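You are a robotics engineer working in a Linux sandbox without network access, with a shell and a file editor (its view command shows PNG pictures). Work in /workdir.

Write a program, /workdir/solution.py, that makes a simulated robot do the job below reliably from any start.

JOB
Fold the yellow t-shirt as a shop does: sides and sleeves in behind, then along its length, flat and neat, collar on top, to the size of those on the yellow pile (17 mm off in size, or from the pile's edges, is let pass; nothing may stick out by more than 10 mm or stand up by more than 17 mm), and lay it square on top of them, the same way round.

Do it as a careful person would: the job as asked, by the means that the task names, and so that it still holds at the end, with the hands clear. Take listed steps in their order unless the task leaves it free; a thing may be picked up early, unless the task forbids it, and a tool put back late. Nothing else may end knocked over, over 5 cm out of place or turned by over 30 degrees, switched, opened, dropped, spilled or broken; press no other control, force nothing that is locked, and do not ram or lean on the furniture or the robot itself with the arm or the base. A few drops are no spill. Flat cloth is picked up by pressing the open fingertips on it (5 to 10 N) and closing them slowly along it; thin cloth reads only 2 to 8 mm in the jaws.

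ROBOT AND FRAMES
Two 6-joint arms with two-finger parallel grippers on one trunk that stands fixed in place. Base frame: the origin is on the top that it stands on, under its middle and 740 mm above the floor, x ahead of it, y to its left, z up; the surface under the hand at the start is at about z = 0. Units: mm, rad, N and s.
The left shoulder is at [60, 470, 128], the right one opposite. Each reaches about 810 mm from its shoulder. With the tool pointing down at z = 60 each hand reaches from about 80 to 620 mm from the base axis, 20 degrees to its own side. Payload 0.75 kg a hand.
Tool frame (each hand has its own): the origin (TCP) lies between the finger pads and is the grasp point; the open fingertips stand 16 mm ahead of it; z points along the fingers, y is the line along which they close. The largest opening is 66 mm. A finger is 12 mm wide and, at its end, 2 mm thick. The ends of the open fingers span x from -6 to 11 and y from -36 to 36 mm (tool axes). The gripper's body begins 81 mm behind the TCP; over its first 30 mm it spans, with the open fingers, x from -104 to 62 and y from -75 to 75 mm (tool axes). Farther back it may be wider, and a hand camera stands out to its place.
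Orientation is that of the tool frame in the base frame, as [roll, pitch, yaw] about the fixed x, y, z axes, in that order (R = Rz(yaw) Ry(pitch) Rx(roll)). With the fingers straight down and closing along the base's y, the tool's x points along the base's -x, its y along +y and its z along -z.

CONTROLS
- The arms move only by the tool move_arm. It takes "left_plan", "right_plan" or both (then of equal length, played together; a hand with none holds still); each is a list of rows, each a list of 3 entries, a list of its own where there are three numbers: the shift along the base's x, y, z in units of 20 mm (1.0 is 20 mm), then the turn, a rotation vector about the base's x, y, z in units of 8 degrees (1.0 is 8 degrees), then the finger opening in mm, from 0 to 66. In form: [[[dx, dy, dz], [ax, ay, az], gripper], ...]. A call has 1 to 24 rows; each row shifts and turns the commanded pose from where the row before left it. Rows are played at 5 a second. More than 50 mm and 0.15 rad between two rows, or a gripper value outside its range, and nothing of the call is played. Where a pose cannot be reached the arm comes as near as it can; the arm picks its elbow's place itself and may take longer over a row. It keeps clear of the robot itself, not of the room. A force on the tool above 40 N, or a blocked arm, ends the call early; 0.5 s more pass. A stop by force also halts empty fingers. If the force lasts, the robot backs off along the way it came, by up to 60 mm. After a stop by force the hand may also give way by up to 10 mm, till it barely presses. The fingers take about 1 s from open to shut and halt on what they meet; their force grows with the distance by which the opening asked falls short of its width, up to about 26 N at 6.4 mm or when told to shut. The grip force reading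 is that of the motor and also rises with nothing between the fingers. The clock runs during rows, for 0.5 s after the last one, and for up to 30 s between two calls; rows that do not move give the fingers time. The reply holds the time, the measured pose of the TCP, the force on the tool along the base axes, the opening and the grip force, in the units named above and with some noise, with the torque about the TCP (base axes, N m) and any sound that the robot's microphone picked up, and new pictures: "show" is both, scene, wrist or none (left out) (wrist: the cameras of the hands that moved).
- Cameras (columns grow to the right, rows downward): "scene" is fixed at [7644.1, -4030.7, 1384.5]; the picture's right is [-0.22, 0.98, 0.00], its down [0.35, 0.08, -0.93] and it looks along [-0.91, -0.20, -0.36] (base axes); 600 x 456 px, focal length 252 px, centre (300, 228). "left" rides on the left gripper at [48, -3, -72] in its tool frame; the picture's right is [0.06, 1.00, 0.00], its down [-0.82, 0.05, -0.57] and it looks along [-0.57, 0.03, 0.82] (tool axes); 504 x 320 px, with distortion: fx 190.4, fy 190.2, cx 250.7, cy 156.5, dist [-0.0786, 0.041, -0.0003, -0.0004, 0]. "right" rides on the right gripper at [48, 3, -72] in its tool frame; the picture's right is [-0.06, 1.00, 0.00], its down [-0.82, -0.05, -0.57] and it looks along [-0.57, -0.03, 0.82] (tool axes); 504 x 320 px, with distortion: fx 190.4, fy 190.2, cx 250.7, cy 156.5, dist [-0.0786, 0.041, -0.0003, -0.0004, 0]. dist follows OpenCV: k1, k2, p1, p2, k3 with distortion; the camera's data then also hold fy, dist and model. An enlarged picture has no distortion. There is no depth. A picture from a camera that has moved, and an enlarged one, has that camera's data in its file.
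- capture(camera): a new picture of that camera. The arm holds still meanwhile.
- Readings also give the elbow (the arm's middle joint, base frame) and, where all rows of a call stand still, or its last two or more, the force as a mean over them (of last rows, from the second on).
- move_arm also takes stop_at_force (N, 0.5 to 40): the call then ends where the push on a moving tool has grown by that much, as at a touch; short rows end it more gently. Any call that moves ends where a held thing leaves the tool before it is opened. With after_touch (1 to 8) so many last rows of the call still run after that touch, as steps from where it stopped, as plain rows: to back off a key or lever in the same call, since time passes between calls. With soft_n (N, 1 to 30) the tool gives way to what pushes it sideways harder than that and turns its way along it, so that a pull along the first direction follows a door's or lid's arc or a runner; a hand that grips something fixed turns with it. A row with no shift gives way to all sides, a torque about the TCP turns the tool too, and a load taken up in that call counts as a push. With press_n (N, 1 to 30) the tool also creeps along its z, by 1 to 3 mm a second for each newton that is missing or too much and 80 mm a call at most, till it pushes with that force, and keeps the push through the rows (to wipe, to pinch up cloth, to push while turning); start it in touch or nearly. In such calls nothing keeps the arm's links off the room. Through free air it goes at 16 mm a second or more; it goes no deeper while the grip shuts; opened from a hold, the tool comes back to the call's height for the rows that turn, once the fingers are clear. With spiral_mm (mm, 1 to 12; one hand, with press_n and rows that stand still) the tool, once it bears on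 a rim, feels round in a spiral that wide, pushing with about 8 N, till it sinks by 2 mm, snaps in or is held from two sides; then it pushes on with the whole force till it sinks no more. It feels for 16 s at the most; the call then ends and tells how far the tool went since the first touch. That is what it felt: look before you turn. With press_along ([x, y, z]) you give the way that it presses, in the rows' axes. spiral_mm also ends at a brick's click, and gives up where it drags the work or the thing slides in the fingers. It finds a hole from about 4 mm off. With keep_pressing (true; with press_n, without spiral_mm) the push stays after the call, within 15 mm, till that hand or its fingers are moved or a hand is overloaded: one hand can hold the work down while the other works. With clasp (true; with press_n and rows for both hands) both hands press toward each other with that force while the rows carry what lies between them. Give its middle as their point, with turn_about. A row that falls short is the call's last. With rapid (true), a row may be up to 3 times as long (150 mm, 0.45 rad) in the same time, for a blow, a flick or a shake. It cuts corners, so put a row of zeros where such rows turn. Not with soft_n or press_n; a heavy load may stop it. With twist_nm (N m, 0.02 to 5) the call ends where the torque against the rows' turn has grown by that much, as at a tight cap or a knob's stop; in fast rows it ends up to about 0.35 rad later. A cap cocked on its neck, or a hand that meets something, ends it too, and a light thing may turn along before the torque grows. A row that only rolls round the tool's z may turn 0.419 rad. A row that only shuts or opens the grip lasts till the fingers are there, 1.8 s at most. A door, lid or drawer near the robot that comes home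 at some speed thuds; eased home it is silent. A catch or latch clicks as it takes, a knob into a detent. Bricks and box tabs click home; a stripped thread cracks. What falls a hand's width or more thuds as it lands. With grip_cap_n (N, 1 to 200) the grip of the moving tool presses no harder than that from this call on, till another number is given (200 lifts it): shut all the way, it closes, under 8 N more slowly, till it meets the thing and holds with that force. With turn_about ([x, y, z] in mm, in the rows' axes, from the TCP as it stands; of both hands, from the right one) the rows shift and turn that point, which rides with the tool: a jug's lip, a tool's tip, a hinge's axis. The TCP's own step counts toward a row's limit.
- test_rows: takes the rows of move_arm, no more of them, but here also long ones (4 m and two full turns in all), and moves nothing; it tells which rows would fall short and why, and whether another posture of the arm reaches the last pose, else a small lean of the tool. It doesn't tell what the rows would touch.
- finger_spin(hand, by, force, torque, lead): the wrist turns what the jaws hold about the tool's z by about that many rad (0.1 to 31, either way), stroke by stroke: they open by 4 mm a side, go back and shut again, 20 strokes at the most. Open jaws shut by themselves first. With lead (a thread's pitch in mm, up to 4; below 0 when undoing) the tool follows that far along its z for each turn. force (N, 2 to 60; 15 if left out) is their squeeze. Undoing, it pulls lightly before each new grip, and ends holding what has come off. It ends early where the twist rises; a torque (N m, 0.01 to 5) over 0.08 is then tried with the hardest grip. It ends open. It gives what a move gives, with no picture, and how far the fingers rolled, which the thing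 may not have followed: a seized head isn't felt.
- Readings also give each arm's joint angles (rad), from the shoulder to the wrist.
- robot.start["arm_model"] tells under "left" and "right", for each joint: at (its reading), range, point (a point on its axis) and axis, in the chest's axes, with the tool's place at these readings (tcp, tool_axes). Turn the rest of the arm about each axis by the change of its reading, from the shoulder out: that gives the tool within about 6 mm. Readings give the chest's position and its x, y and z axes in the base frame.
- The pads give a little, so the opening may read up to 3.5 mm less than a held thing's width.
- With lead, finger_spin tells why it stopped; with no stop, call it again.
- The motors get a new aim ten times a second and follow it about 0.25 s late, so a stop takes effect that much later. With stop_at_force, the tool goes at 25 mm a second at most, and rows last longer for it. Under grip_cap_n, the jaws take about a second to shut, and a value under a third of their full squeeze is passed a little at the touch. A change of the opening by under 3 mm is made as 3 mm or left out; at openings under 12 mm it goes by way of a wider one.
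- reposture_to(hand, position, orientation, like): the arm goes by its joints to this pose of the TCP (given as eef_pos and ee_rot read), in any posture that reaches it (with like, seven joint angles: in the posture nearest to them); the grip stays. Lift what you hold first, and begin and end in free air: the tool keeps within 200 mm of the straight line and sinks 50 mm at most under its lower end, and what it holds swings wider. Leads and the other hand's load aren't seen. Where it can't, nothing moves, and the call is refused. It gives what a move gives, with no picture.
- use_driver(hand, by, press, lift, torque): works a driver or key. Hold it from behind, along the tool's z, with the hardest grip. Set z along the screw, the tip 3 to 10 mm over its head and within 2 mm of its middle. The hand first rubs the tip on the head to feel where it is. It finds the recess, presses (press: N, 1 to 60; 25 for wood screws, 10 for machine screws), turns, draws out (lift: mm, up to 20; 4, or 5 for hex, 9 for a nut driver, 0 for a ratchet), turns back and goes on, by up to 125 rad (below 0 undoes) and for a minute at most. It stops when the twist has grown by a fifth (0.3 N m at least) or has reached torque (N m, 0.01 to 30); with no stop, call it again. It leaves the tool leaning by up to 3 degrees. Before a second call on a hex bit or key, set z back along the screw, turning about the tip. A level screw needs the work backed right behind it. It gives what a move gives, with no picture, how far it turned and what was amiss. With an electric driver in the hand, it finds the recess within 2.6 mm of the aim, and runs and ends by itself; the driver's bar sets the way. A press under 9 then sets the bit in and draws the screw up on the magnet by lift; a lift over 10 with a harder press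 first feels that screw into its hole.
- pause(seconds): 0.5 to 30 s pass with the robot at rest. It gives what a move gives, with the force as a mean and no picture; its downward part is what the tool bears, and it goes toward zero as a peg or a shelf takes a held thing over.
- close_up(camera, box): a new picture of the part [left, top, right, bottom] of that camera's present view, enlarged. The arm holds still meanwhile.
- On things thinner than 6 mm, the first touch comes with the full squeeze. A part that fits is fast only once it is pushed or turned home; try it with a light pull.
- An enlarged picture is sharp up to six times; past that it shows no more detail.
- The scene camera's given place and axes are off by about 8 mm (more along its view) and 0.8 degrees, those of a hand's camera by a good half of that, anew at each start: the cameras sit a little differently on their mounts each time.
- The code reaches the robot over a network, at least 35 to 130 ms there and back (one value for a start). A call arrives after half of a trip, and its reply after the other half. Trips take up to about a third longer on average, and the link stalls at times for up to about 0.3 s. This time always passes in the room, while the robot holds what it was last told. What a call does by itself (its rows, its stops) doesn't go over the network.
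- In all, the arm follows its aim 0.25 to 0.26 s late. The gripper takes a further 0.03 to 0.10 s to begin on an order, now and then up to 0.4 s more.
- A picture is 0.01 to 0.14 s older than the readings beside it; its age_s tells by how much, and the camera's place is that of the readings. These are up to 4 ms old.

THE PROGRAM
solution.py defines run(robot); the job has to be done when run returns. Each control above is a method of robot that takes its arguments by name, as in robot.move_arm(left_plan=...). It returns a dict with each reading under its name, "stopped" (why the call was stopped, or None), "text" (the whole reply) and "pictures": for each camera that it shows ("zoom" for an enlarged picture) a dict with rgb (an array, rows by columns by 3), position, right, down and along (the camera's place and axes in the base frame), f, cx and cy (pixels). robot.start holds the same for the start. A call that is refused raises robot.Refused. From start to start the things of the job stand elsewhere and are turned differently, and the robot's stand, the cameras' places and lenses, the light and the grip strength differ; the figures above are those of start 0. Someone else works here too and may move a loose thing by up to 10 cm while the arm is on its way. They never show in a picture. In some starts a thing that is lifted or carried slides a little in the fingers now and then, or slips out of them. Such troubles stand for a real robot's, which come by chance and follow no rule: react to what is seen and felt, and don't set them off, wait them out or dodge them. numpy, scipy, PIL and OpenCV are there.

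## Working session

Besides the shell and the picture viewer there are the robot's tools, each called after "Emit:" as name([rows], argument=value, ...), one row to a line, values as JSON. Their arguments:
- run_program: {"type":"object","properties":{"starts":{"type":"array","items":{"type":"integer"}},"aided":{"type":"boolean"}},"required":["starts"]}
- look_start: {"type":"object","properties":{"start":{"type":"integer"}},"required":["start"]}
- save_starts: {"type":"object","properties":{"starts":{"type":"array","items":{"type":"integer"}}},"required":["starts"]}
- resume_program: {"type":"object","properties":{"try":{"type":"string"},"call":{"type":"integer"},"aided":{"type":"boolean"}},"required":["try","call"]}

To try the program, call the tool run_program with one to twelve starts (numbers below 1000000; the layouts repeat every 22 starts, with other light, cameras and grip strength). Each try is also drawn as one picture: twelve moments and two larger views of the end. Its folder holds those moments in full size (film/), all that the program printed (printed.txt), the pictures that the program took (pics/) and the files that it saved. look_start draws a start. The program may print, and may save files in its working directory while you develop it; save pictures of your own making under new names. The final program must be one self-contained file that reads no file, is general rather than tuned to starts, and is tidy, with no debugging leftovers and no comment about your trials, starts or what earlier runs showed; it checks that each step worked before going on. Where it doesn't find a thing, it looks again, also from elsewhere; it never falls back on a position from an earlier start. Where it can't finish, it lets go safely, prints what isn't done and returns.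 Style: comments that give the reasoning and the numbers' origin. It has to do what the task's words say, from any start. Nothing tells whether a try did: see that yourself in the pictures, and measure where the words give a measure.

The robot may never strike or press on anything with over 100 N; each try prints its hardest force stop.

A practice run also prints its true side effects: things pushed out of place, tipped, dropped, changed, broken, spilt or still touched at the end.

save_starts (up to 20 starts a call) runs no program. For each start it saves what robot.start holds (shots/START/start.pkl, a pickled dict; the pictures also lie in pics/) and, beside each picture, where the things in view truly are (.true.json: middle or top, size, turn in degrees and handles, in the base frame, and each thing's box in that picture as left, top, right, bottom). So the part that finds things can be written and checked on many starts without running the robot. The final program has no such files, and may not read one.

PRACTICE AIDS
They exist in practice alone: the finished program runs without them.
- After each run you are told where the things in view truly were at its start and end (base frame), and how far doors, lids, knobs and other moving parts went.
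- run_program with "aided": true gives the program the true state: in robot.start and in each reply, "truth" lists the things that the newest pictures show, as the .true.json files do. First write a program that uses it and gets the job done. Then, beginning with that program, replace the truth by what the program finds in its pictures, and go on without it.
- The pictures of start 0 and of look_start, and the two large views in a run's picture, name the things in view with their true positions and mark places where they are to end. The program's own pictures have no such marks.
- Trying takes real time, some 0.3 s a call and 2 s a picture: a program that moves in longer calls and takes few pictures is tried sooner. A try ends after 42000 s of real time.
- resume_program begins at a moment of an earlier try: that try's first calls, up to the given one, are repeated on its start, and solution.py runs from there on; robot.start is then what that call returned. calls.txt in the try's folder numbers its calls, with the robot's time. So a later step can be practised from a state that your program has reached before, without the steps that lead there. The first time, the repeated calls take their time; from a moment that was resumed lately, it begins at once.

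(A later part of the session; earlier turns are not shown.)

View /tmp/a.png

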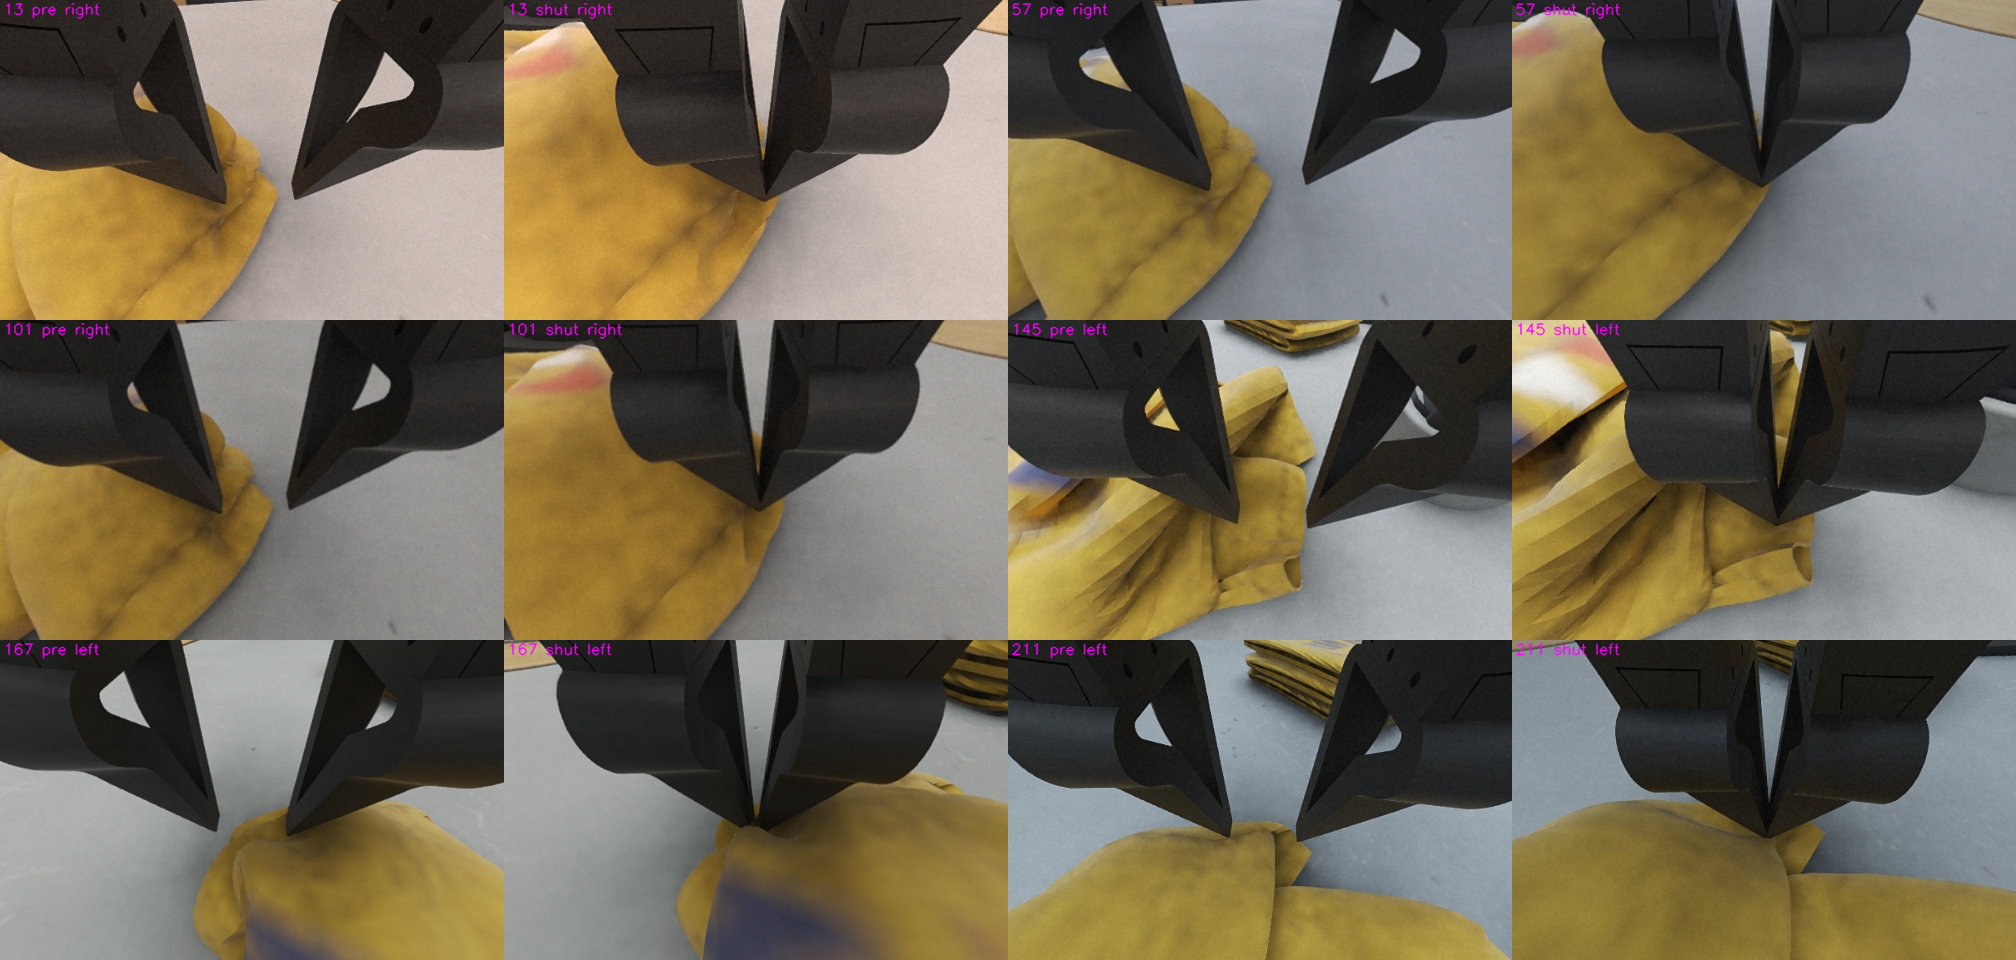

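```bash
cd /workdir; ls; ls dev; ls runs | tail -30; cat dev/p0_dev.py; cat dev/build.sh
```

```text
dev
pics
runs
shots
solution.py
start0
build.sh
e1.py
e2.py
e3.py
e4.py
fake.py
fitk.py
k13.py
keys.py
lib0.py
mont.py
off.py
p0_dev.py
p1_core.py
p2_see.py
sfm.py
t1.py
t2.py
t3.py
x.py
001_start0
004_start17
005_start13
006_start13
007_start0
007_start13
007_start17
007_start21
009_start0
009_start13
009_start16
009_start17
009_start57
009_start79
010_start101
010_start123
010_start13
010_start145
010_start167
010_start189
010_start211
010_start233
010_start255
010_start35
010_start57
010_start79
import pickle, time
_LOG = []; _T0 = time.time(); _OUT = []
def NOTE(*a):
    import numpy as np
    with np.printoptions(suppress=True, linewidth=200, precision=2):
        _OUT.append(" ".join(str(x) for x in a))
def TRACE(arms, control, arguments, reply):
    import numpy as np
    r = arms.reading
    _LOG.append((control, {k: v for k, v in arguments.items()}, {k: v for k, v in reply.items() if k != "pictures"}))
    if control in ("capture", "close_up"): return
    s = f"#{len(_LOG)} t={r['time_s']} wall={time.time()-_T0:.0f} " + ",".join(k for k in arguments if "plan" not in k)
    for h in ("left", "right"):
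        if h + "_plan" in arguments:
            s += f" |{h[0]} n={len(arguments[h+'_plan'])} {arms.pose(h)[0].round(1)} w={r[h+'_width']} F={r[h+'_wrist_force']}"
    if reply.get("stopped"): s += " STOPPED " + str(reply["stopped"])
    s += "".join(" SHORT " + str(v) for k, v in reply.items() if "out of reach" in k)
    NOTE(s)
_KEEP = {}
def KEEP(name, x): _KEEP[name] = x
def SHOW(name, rgb):
    import cv2, numpy as np
    cv2.imwrite(f"v_{name}.jpg", np.ascontiguousarray(np.clip(rgb, 0, 255).astype(np.uint8)[..., ::-1]), [1, 93])
def PACK(x):
    if isinstance(x, (list, tuple)): return [PACK(y) for y in x]
    if isinstance(x, dict): return {k: PACK(v) for k, v in x.items()}
    if type(x).__name__ == "View": return {"__view__": dict(x.__dict__)}
    return x
def DUMP():
    open("log.txt", "w").write("\n".join(_OUT) + "\n")
    pickle.dump((_LOG, PACK(_KEEP)), open("log.pkl", "wb"))
def TRUTH(arms, name="yellow t-shirt"):
    for c, a, r in _LOG[::-1]:
        t = [x for x in r.get("truth") or [] if x["name"] == name]
        if t: return max(t, key=lambda x: x["centre"][2])
#!/bin/bash
cd /workdir/dev; cat p0_dev.py p[1-8]_*.py "$@" > ../solution.py; python3 -m py_compile ../solution.py; rm -rf ../__pycache__
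```

```bash
cd /workdir; cat dev/p1_core.py
```

```text
import itertools
import math

import cv2
import numpy as np
from scipy import ndimage
from scipy.spatial.transform import Rotation

# ---------------------------------------------------------------------------
# Kinematics.  Lengths and joint ranges are those of robot.start["arm_model"]:
# an upper arm of 300 mm with a 60 mm crank, a forearm of 300 mm and 200 mm
# from the spherical wrist to the TCP.
# ---------------------------------------------------------------------------
HANDS = ("left", "right")
SHOULDER = {"left": np.array([60., 470., 128.]), "right": np.array([60., -470., 128.])}
UPPER, CRANK, FORE, HAND = 300., 60., 300., 200.
# The joint ranges less a margin; the elbow is also kept from stretching out
# and the wrist from its straight, singular place.
Q_MIN = np.array([-2.98, -1.75, 0.50, -2.9, 0.22, -2.95])
Q_MAX = np.array([2.98, 1.16, 3.00, 2.9, 2.12, 2.95])
TIP = 16.        # the fingertips stand this far ahead of the TCP
OPEN = 66.
UP = np.array([0., 0., 1.])
rad = math.radians


class Trouble(Exception):
    """A step could not be done; the message tells which."""


def rot_y(a):
    c, s = math.cos(a), math.sin(a)
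    return np.array([[c, 0, s], [0, 1, 0], [-s, 0, c]])


def rot_z(a):
    c, s = math.cos(a), math.sin(a)
    return np.array([[c, -s, 0], [s, c, 0], [0, 0, 1]])


def rot(vector):
    return cv2.Rodrigues(np.asarray(vector, float))[0]


def rot_vector(matrix):
    return Rotation.from_matrix(matrix).as_rotvec()


def unit(v):
    v = np.asarray(v, float)
    return v / (np.linalg.norm(v) + 1e-12)


def wrap(a):
    return (a + math.pi) % (2 * math.pi) - math.pi


def heading(v):
    return math.atan2(v[1], v[0])


def towards(a):
    return np.array([math.cos(a), math.sin(a)])


def at(xy, z):
    return np.array([xy[0], xy[1], z], float)


def bearing(hand, p):
    """The direction from a hand's shoulder to a point."""
    return heading(np.asarray(p)[:2] - SHOULDER[hand][:2])


def tool(yaw, lean=0., lean_to=None):
    """Fingers down, closing across `yaw`, their tips swung by `lean` towards `lean_to`."""
    a = yaw if lean_to is None else lean_to
    return rot(lean * np.array([math.sin(a), -math.cos(a), 0.])) @ rot_z(yaw) @ np.diag([-1., 1., -1.])


def forward(hand, q):
    """TCP, tool axes, elbow and wrist at the six joint angles q."""
    r = rot_z(q[0]) @ rot_y(q[1])
    elbow = SHOULDER[hand] + r @ [CRANK, 0, UPPER]
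    r = r @ rot_y(q[2])
    wrist = elbow + FORE * r[:, 2]
    r = r @ rot_z(q[3]) @ rot_y(q[4]) @ rot_z(q[5])
    return wrist + HAND * r[:, 2], r, elbow, wrist


def inverse(hand, p, r):
    """The elbow-up joint angles for a pose; out of reach, the elbow comes out straight."""
    w = np.asarray(p, float) - HAND * r[:, 2] - SHOULDER[hand]
    upper, crank = math.hypot(UPPER, CRANK), math.atan2(CRANK, UPPER)
    c = min(1., max(-1., (w @ w - upper ** 2 - FORE ** 2) / (2 * upper * FORE)))
    bend = math.acos(c)
    q0 = heading(w)
    q1 = math.atan2(math.hypot(w[0], w[1]), w[2]) - math.atan2(FORE * math.sin(bend), upper + FORE * c) - crank
    m = (rot_z(q0) @ rot_y(q1 + bend + crank)).T @ r
    return np.array([q0, q1, bend + crank, math.atan2(m[1, 2], m[0, 2]),
                     math.acos(min(1., max(-1., m[2, 2]))), math.atan2(m[2, 1], -m[2, 0])])


def reachable(hand, p, r):
    q = inverse(hand, p, r)
    return bool(np.all(q > Q_MIN) and np.all(q < Q_MAX))


def body(hand, q):
    """The arm as balls (x, y, z, radius): links of about 40 mm, and the gripper's wide body."""
    p, r, elbow, wrist = forward(hand, q)
    balls = [(*(elbow + (wrist - elbow) * t), 42) for t in (0, .25, .5, .75, 1)]
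    return np.array(balls + [(*(p + r @ c), size) for c, size in (
        ((0, 0, -150), 55), ((0, 40, -100), 45), ((0, -40, -100), 45), ((-70, 0, -105), 42),
        ((45, 0, -85), 28), ((0, 0, -50), 38), ((0, 0, -5), 25))])


def pole_gap(hand, q):
    """Room between the arm and the robot's pole, which stands on the origin and is 45 mm in radius."""
    balls = body(hand, q)
    return (np.hypot(balls[:, 0], balls[:, 1]) - balls[:, 3]).min() - 45


def arm_gap(joints):
    """Room between the two arms."""
    a, b = (body(hand, joints[hand]) for hand in HANDS)
    return (np.linalg.norm(a[:, None, :3] - b[:, :3], axis=2) - a[:, 3:] - b[:, 3]).min()


def other(hand):
    return HANDS[hand == "left"]


# ---------------------------------------------------------------------------
# The two arms.  Poses given to and got from this class are true ones: the
# joint offsets found by calibrate() are taken into account both ways.
# ---------------------------------------------------------------------------
class Arms:
    def __init__(self, robot):
        self.robot = robot
        self.reading = robot.start
        self.offset = {h: np.zeros(6) for h in HANDS}   # true minus read joint angles
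        self.mount = {h: np.zeros(6) for h in HANDS}    # the camera's turn and shift on its mount
        self.aim = {h: self.read_pose(h) for h in HANDS}  # the commanded pose, as it is read
        self.grip = {h: OPEN for h in HANDS}

    def read_pose(self, hand):
        return (np.array(self.reading[hand + "_eef_pos"], float),
                Rotation.from_euler("xyz", self.reading[hand + "_ee_rot"]).as_matrix())

    def read_joints(self, hand):
        """Joint angles from the tool's pose, which is read finer than they are."""
        q = inverse(hand, *self.read_pose(hand))
        if q[2] < Q_MIN[2] - 0.1:     # near the stretch the pose tells little about the elbow
            q = np.delete(self.reading[hand + "_joint angles"], 2)
            q = q * ([-1, 1, 1, -1, 1, -1] if hand == "left" else 1)
        return q

    def pose(self, hand):
        return forward(hand, self.read_joints(hand) + self.offset[hand])[:2]

    def aimed_joints(self, hand):
        return inverse(hand, *self.aim[hand]) + self.offset[hand]

    def aimed(self, hand):
        return forward(hand, self.aimed_joints(hand))[:2]

    def width(self, hand):
        return self.reading[hand + "_width"]

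    def call(self, control, **arguments):
        reply = getattr(self.robot, control)(**arguments)
        if "left_eef_pos" in reply:
            self.reading = reply
        TRACE(self, control, arguments, reply)  # DEV
        return reply

    def play(self, paths, grips=None, **options):
        """Runs lists of true joint angles, one a row.  Returns False if the arms were stopped short."""
        count = max(len(p) for p in paths.values())
        plans, aims = {}, {}
        for hand, path in paths.items():
            p0, r0 = self.aim[hand]
            opening = np.atleast_1d((grips or {}).get(hand, self.grip[hand]))
            plans[hand], aims[hand] = [], []
            for i in range(count):
                p, r = forward(hand, path[min(i, len(path) - 1)] - self.offset[hand])[:2]
                plans[hand].append([((p - p0) / 20).round(5).tolist(),
                                    (rot_vector(r @ r0.T) / rad(8)).round(5).tolist(),
                                    float(opening[min(i, len(opening) - 1)])])
                aims[hand].append((p, r))
                p0, r0 = p, r
        if any(np.linalg.norm(row[0]) > 2.45 or np.linalg.norm(row[1]) > 1.05
               for plan in plans.values() for row in plan):     # 50 mm and 0.15 rad: a plain row's limit
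            options["rapid"] = True
        for first in range(0, count, 24):
            reply = self.call("move_arm", **{h + "_plan": plans[h][first:first + 24] for h in plans}, **options)
            last = min(first + 24, count) - 1
            short = bool(reply["stopped"]) or any("out of reach" in key for key in reply)
            for hand in plans:
                self.grip[hand] = plans[hand][last][2]
                self.aim[hand] = self.read_pose(hand) if short else aims[hand][last]
            if short:
                return False
        return True

    def clear(self, goals, room=25):
        """Whether a swing to these joint angles keeps off the pole, the other arm and what lies on the table."""
        starts = {h: self.aimed_joints(h) for h in HANDS}
        floor = {h: min(forward(h, starts[h])[0][2], forward(h, goals[h])[0][2], 170) - 25 for h in goals}
        for t in np.linspace(0, 1, 12)[1:]:
            joints = {h: starts[h] + t * (goals.get(h, starts[h]) - starts[h]) for h in HANDS}
            if arm_gap(joints) < room or any(pole_gap(h, joints[h]) < room / 2
                                             or forward(h, joints[h])[0][2] < floor[h] for h in goals):
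                return False
        return True

    def swing(self, goals, step=100., turn=0.33, rest=0, grips=None, **options):
        """Goes to true joint angles along a straight line in joint space."""
        starts = {h: self.aimed_joints(h) for h in goals}
        for count in range(1, 200):
            paths = {h: np.linspace(starts[h], goals[h], count + 1) for h in goals}
            poses = [[forward(h, q)[:2] for q in paths[h]] for h in goals]
            if all(np.linalg.norm(b[0] - a[0]) <= step and np.trace(b[1] @ a[1].T) >= 1 + 2 * math.cos(turn)
                   for one in poses for a, b in zip(one, one[1:])):
                break
        return self.play({h: list(p[1:]) + [p[-1]] * rest for h, p in paths.items()}, grips, **options)

    def through(self, ways, step=40., turn=0.13, rest=0, grips=None, **options):
        """Goes in straight lines through lists of poses; two hands keep in step."""
        here = {h: self.aimed(h) for h in ways}
        paths = {h: [] for h in ways}
        for k in range(len(next(iter(ways.values())))):
            legs = {h: (ways[h][k][0] - here[h][0], rot_vector(ways[h][k][1] @ here[h][1].T)) for h in ways}
            count = max(1, *(math.ceil(max(np.linalg.norm(d) / step, np.linalg.norm(w) / turn) - 1e-6)
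                             for d, w in legs.values()))
            for h, (d, w) in legs.items():
                paths[h] += [inverse(h, here[h][0] + d * t, rot(w * t) @ here[h][1])
                             for t in np.arange(1, count + 1) / count]
                here[h] = ways[h][k]
        return self.play({h: p + p[-1:] * rest for h, p in paths.items()}, grips, **options)

    def fingers(self, openings, rows=1, **options):
        """Changes the openings evenly over so many rows, with the arms at rest."""
        grips = {h: np.linspace(self.grip[h], g, rows + 1)[1:] for h, g in openings.items()}
        return self.play({h: [self.aimed_joints(h)] * rows for h in openings}, grips, **options)

    def view(self, hand, box=None):
        if box is None:
            return View(self, hand, self.call("capture", camera=hand)["pictures"][hand])
        return View(self, hand, self.call("close_up", camera=hand, box=[int(b) for b in box])["pictures"]["zoom"])


class View:
    """A hand camera's picture, with the joint angles that it was taken at."""

    def __init__(self, arms, hand, picture):
        self.hand, self.rgb = hand, np.asarray(picture["rgb"])
        self.offset, self.mount = arms.offset[hand], arms.mount[hand]    # shared: calibrate() fills them in
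        self.joints = arms.read_joints(hand)
        self.k = np.array([[picture["f"], 0, picture["cx"] - .5],
                           [0, picture.get("fy", picture["f"]), picture["cy"] - .5], [0, 0, 1]])
        self.dist = np.array(picture.get("dist", np.zeros(5)), float)
        p, r = arms.read_pose(hand)
        axes = Rotation.from_matrix(np.array([picture[a] for a in ("right", "down", "along")]).T).as_matrix()
        self.seat = r.T @ (np.array(picture["position"]) - p), r.T @ axes

    def camera(self, errors=None):
        """The camera's true place and axes."""
        offset, mount = (self.offset, self.mount) if errors is None else (errors[:6], errors[6:])
        p, r = forward(self.hand, self.joints + offset)[:2]
        return p + r @ (self.seat[0] + 1000 * mount[3:]), r @ rot(mount[:3]) @ self.seat[1]

    def rays(self, pixels):
        """Unit rays in the camera's axes."""
        n = cv2.undistortPointsIter(np.asarray(pixels, float).reshape(-1, 1, 2), self.k, self.dist,
                                    None, None, (3, 20, 1e-6))[:, 0]
        n = np.c_[n, np.ones(len(n))]
        return n / np.linalg.norm(n, axis=1, keepdims=True)

    def project(self, points):
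        """Pixels of points in the base frame; those behind the camera land outside the picture."""
        c, r = self.camera()
        v = (np.asarray(points, np.float32) - c.astype(np.float32)) @ r.astype(np.float32)
        n = v[..., :2] / np.maximum(v[..., 2:], 1e-3)
        r2 = np.minimum((n * n).sum(-1, keepdims=True), 9)
        n = n * (1 + self.dist[0] * r2 + self.dist[1] * r2 * r2)
        return np.clip(n * np.diag(self.k)[:2] + self.k[:2, 2], -99, 999).astype(np.float32)

    def free(self):
        """The pixels that the hand's own open fingers don't hide."""
        columns, rows = np.meshgrid(np.arange(0, self.rgb.shape[1], 4) + 1.5, np.arange(0, self.rgb.shape[0], 4) + 1.5)
        d = self.rays(np.c_[columns.ravel(), rows.ravel()]) @ (rot(self.mount[:3]) @ self.seat[1]).T
        eye = self.seat[0] + 1000 * self.mount[3:]
        # Each finger is a wedge: where a ray crosses the planes |y| = const of the finger,
        # it must pass ahead of the tip or beside the finger's flank, which widens backwards.
        hidden = np.zeros(len(d), bool)
        for y in (28, 33, 38, 46, 56, 68):
            t = (np.sign(d[:, 1]) * y - eye[1]) / np.where(np.abs(d[:, 1]) < 1e-6, 1e-6, d[:, 1])
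            x, z = eye[0] + t * d[:, 0], eye[2] + t * d[:, 2]
            back = TIP - z
            hidden |= (back > max(-8, 2.2 * (y - 42))) & (x < 14 + 0.16 * back)
        hidden = cv2.resize(hidden.reshape(rows.shape).astype(np.uint8), None, fx=4, fy=4, interpolation=cv2.INTER_NEAREST)
        return hidden[:self.rgb.shape[0], :self.rgb.shape[1]] == 0


# ---------------------------------------------------------------------------
# Calibration.  The readings come from the motors, and each joint truly stands
# up to a few degrees from its reading.  These offsets and the cameras' seats
# are found by a bundle adjustment over pictures of the room.
# ---------------------------------------------------------------------------
def find_tracks(views):
    """Lists of (view, unit ray) for room features that several views show."""
    sift = cv2.SIFT_create(nfeatures=1500, contrastThreshold=0.01)
    rays, codes = [], []
    for view in views:
        grey = cv2.resize(cv2.cvtColor(view.rgb, cv2.COLOR_RGB2GRAY), None, fx=2, fy=2, interpolation=cv2.INTER_CUBIC)
        points, code = sift.detectAndCompute(grey, cv2.resize(view.free().astype(np.uint8), None, fx=2, fy=2))
        if len(points) < 2:
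            points, code = [cv2.KeyPoint(0, 0, 1)] * 2, np.ones((2, 128), np.float32)
        # Back to the small picture's pixels; SIFT's own doubling adds a quarter of a large one.
        rays.append(view.rays(np.array([p.pt for p in points]) / 2 - 0.375))
        codes.append(np.sqrt(code / (code.sum(1, keepdims=True) + 1e-6)))
    cameras = [view.camera() for view in views]
    parent = {}

    def root(key):
        while parent.setdefault(key, key) != key:
            key = parent[key]
        return key

    for i, (ci, ri) in enumerate(cameras):
        for j, (cj, rj) in enumerate(cameras[:i]):
            # The uncalibrated poses are good to some 8 degrees, which already rules out most pairings.
            gap = np.abs((rays[i] @ ri.T) @ np.cross(unit(ci - cj), rays[j] @ rj.T).T)
            cost = np.where(gap < 0.15, 2 - 2 * codes[i] @ codes[j].T, 2)
            best = cost.argmin(1)
            two = np.partition(cost, 1, axis=1)
            a = np.flatnonzero((two[:, 0] < 0.6 * two[:, 1]) & (two[:, 0] < 0.3))
            if len(a) < 12:
                continue
            b = best[a]
            _, good = cv2.findEssentialMat(rays[i][a, :2] / rays[i][a, 2:], rays[j][b, :2] / rays[j][b, 2:],
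                                           np.eye(3), cv2.RANSAC, 0.99, 0.004)
            if good is not None and good.sum() >= 10:
                for x, y in zip(a[good[:, 0] > 0], b[good[:, 0] > 0]):
                    parent[root((i, x))] = root((j, y))
    groups = {}
    for key in list(parent):
        groups.setdefault(root(key), []).append(key)
    return [[(i, rays[i][x]) for i, x in group] for group in groups.values()
            if len({i for i, _ in group}) == len(group) >= 3]


def calibrate(arms, views):
    """Sets the arms' offsets.  Returns how many sightings agree with them, for each hand."""
    tracks = find_tracks(views)
    if len(tracks) < 30:
        return dict.fromkeys(HANDS, 0)
    seen_by = np.array([i for t in tracks for i, _ in t])
    seen = np.array([ray for t in tracks for _, ray in t])
    point = np.repeat(np.arange(len(tracks)), [len(t) for t in tracks])
    side = np.array([HANDS.index(v.hand) for v in views])[seen_by]
    # A point is a direction from its first view and an inverse distance, so far walls do no harm.
    first = [views[t[0][0]].camera() for t in tracks]
    anchor = np.array([c for c, _ in first])
    ahead = np.array([r @ t[0][1] for (_, r), t in zip(first, tracks)])
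    across = np.cross(ahead, [.3, .2, .9])
    across /= np.linalg.norm(across, axis=1, keepdims=True)
    third = np.cross(ahead, across)

    def place(errors):
        cameras = [v.camera(errors[HANDS.index(v.hand)]) for v in views]
        return np.array([c for c, _ in cameras])[seen_by], np.array([r for _, r in cameras])[seen_by]

    def misses(cameras, points):
        d = (ahead + points[:, :1] * across + points[:, 1:2] * third)[point]
        d = np.einsum("nji,nj->ni", cameras[1], d + points[point, 2:] * (anchor[point] - cameras[0]) / 1000)
        return (d / np.linalg.norm(d, axis=1, keepdims=True) - seen) * views[0].k[0, 0]

    # Expected sizes (rad, m): joints near the hand are off the most; the mount by 0.5 degrees and 4 mm.
    spread = np.r_[np.radians([1.2, .4, .4, 2.5, 2.5, 2.5]), [rad(.4)] * 3, [.004] * 3]
    prior = np.tile((0.5 / spread) ** 2, 2)
    errors, points = np.zeros((2, 12)), np.tile([0, 0, .7], (len(tracks), 1))
    for sweep in range(26):
        cameras = place(errors)
        miss = misses(cameras, points)
        size = np.linalg.norm(miss, axis=1)
        weight = 1 / (1 + (size / max(.4, 20 * .75 ** sweep)) ** 2)
        by_arm = np.zeros((len(miss), 3, 24))
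        for k, e in enumerate(np.eye(12) * 1e-6):
            by_arm[np.arange(len(miss)), :, 12 * side + k] = (misses(place(errors + e), points) - miss) / 1e-6
        by_point = np.stack([(misses(cameras, points + e) - miss) / 1e-6 for e in np.eye(3) * 1e-6], 2)
        weighed = (by_point * weight[:, None, None]).transpose(0, 2, 1)
        starts = np.flatnonzero(np.diff(point, prepend=-1))
        own = np.linalg.inv(np.add.reduceat(weighed @ by_point, starts) + .3 * np.eye(3))
        mixed = np.add.reduceat(weighed @ by_arm, starts)
        pull = np.add.reduceat(weighed @ miss[:, :, None], starts)
        flat = by_arm.reshape(-1, 24)
        flat_weighed = flat * np.repeat(weight, 3)[:, None]
        normal = flat_weighed.T @ flat - mixed.reshape(-1, 24).T @ (own @ mixed).reshape(-1, 24) + np.diag(prior)
        slope = flat_weighed.T @ miss.ravel() - mixed.reshape(-1, 24).T @ (own @ pull).ravel() + prior * errors.ravel()
        change = -np.linalg.solve(normal, slope) * (sweep > 1)
        errors += change.reshape(2, 12)
        points -= (own @ (pull + mixed @ change[:, None]))[:, :, 0]
        points[:, 2] = np.clip(points[:, 2], .02, 15)
    for k, hand in enumerate(HANDS):
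        arms.offset[hand][:], arms.mount[hand][:] = errors[k, :6], errors[k, 6:]
    NOTE("cal", np.degrees(errors[:, :9]).round(2), (errors[:, 9:] * 1000).round(1), "sd", np.degrees(.3 * np.sqrt(np.diag(np.linalg.inv(normal)))).reshape(2, 12)[:, :6].round(2), "n", len(size), np.median(size))  # DEV
    return {hand: int(((size < 1) & (side == k)).sum()) for k, hand in enumerate(HANDS)}


# The survey, for the left hand (the right one's is its mirror image): TCP, heading and lean of the
# fingers, and the turn about them, in degrees.  In the first five the hand is near the middle, so both
# cameras get to see the same things from the same place, which ties the two waists together.
SURVEY = [((330, 60, 330), 0, 50, 0), ((340, 10, 300), -25, 35, 20), ((360, 40, 260), 25, 35, -15),
          ((320, 60, 250), 0, 15, 0), ((400, 60, 360), 0, 70, 0), ((370, 200, 340), -10, 55, 35),
          ((360, 340, 330), -20, 62, -30), ((300, 380, 400), -50, 45, 0), ((230, 330, 260), -70, 48, -35),
          ((250, 320, 230), -45, 25, 45), ((340, 330, 230), -5, 45, 0), ((350, 190, 300), -30, 45, -25)]


def survey(arms):
    """Takes both hands through the survey, half a round apart, and calibrates from their pictures."""
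    views = []
    for k in range(len(SURVEY)):
        goals = {}
        for hand, sign, shift in (("left", 1, 6), ("right", -1, 11)):
            p, yaw, lean, spin = SURVEY[(k + shift) % len(SURVEY)]
            goals[hand] = inverse(hand, np.multiply(p, [1, sign, 1]),
                                  tool(sign * rad(yaw), rad(lean)) @ rot_z(sign * rad(spin)))
        arms.swing(goals, rest=2)
        views += [arms.view(hand) for hand in HANDS]
    KEEP("survey", views)  # DEV
    return calibrate(arms, views)
```

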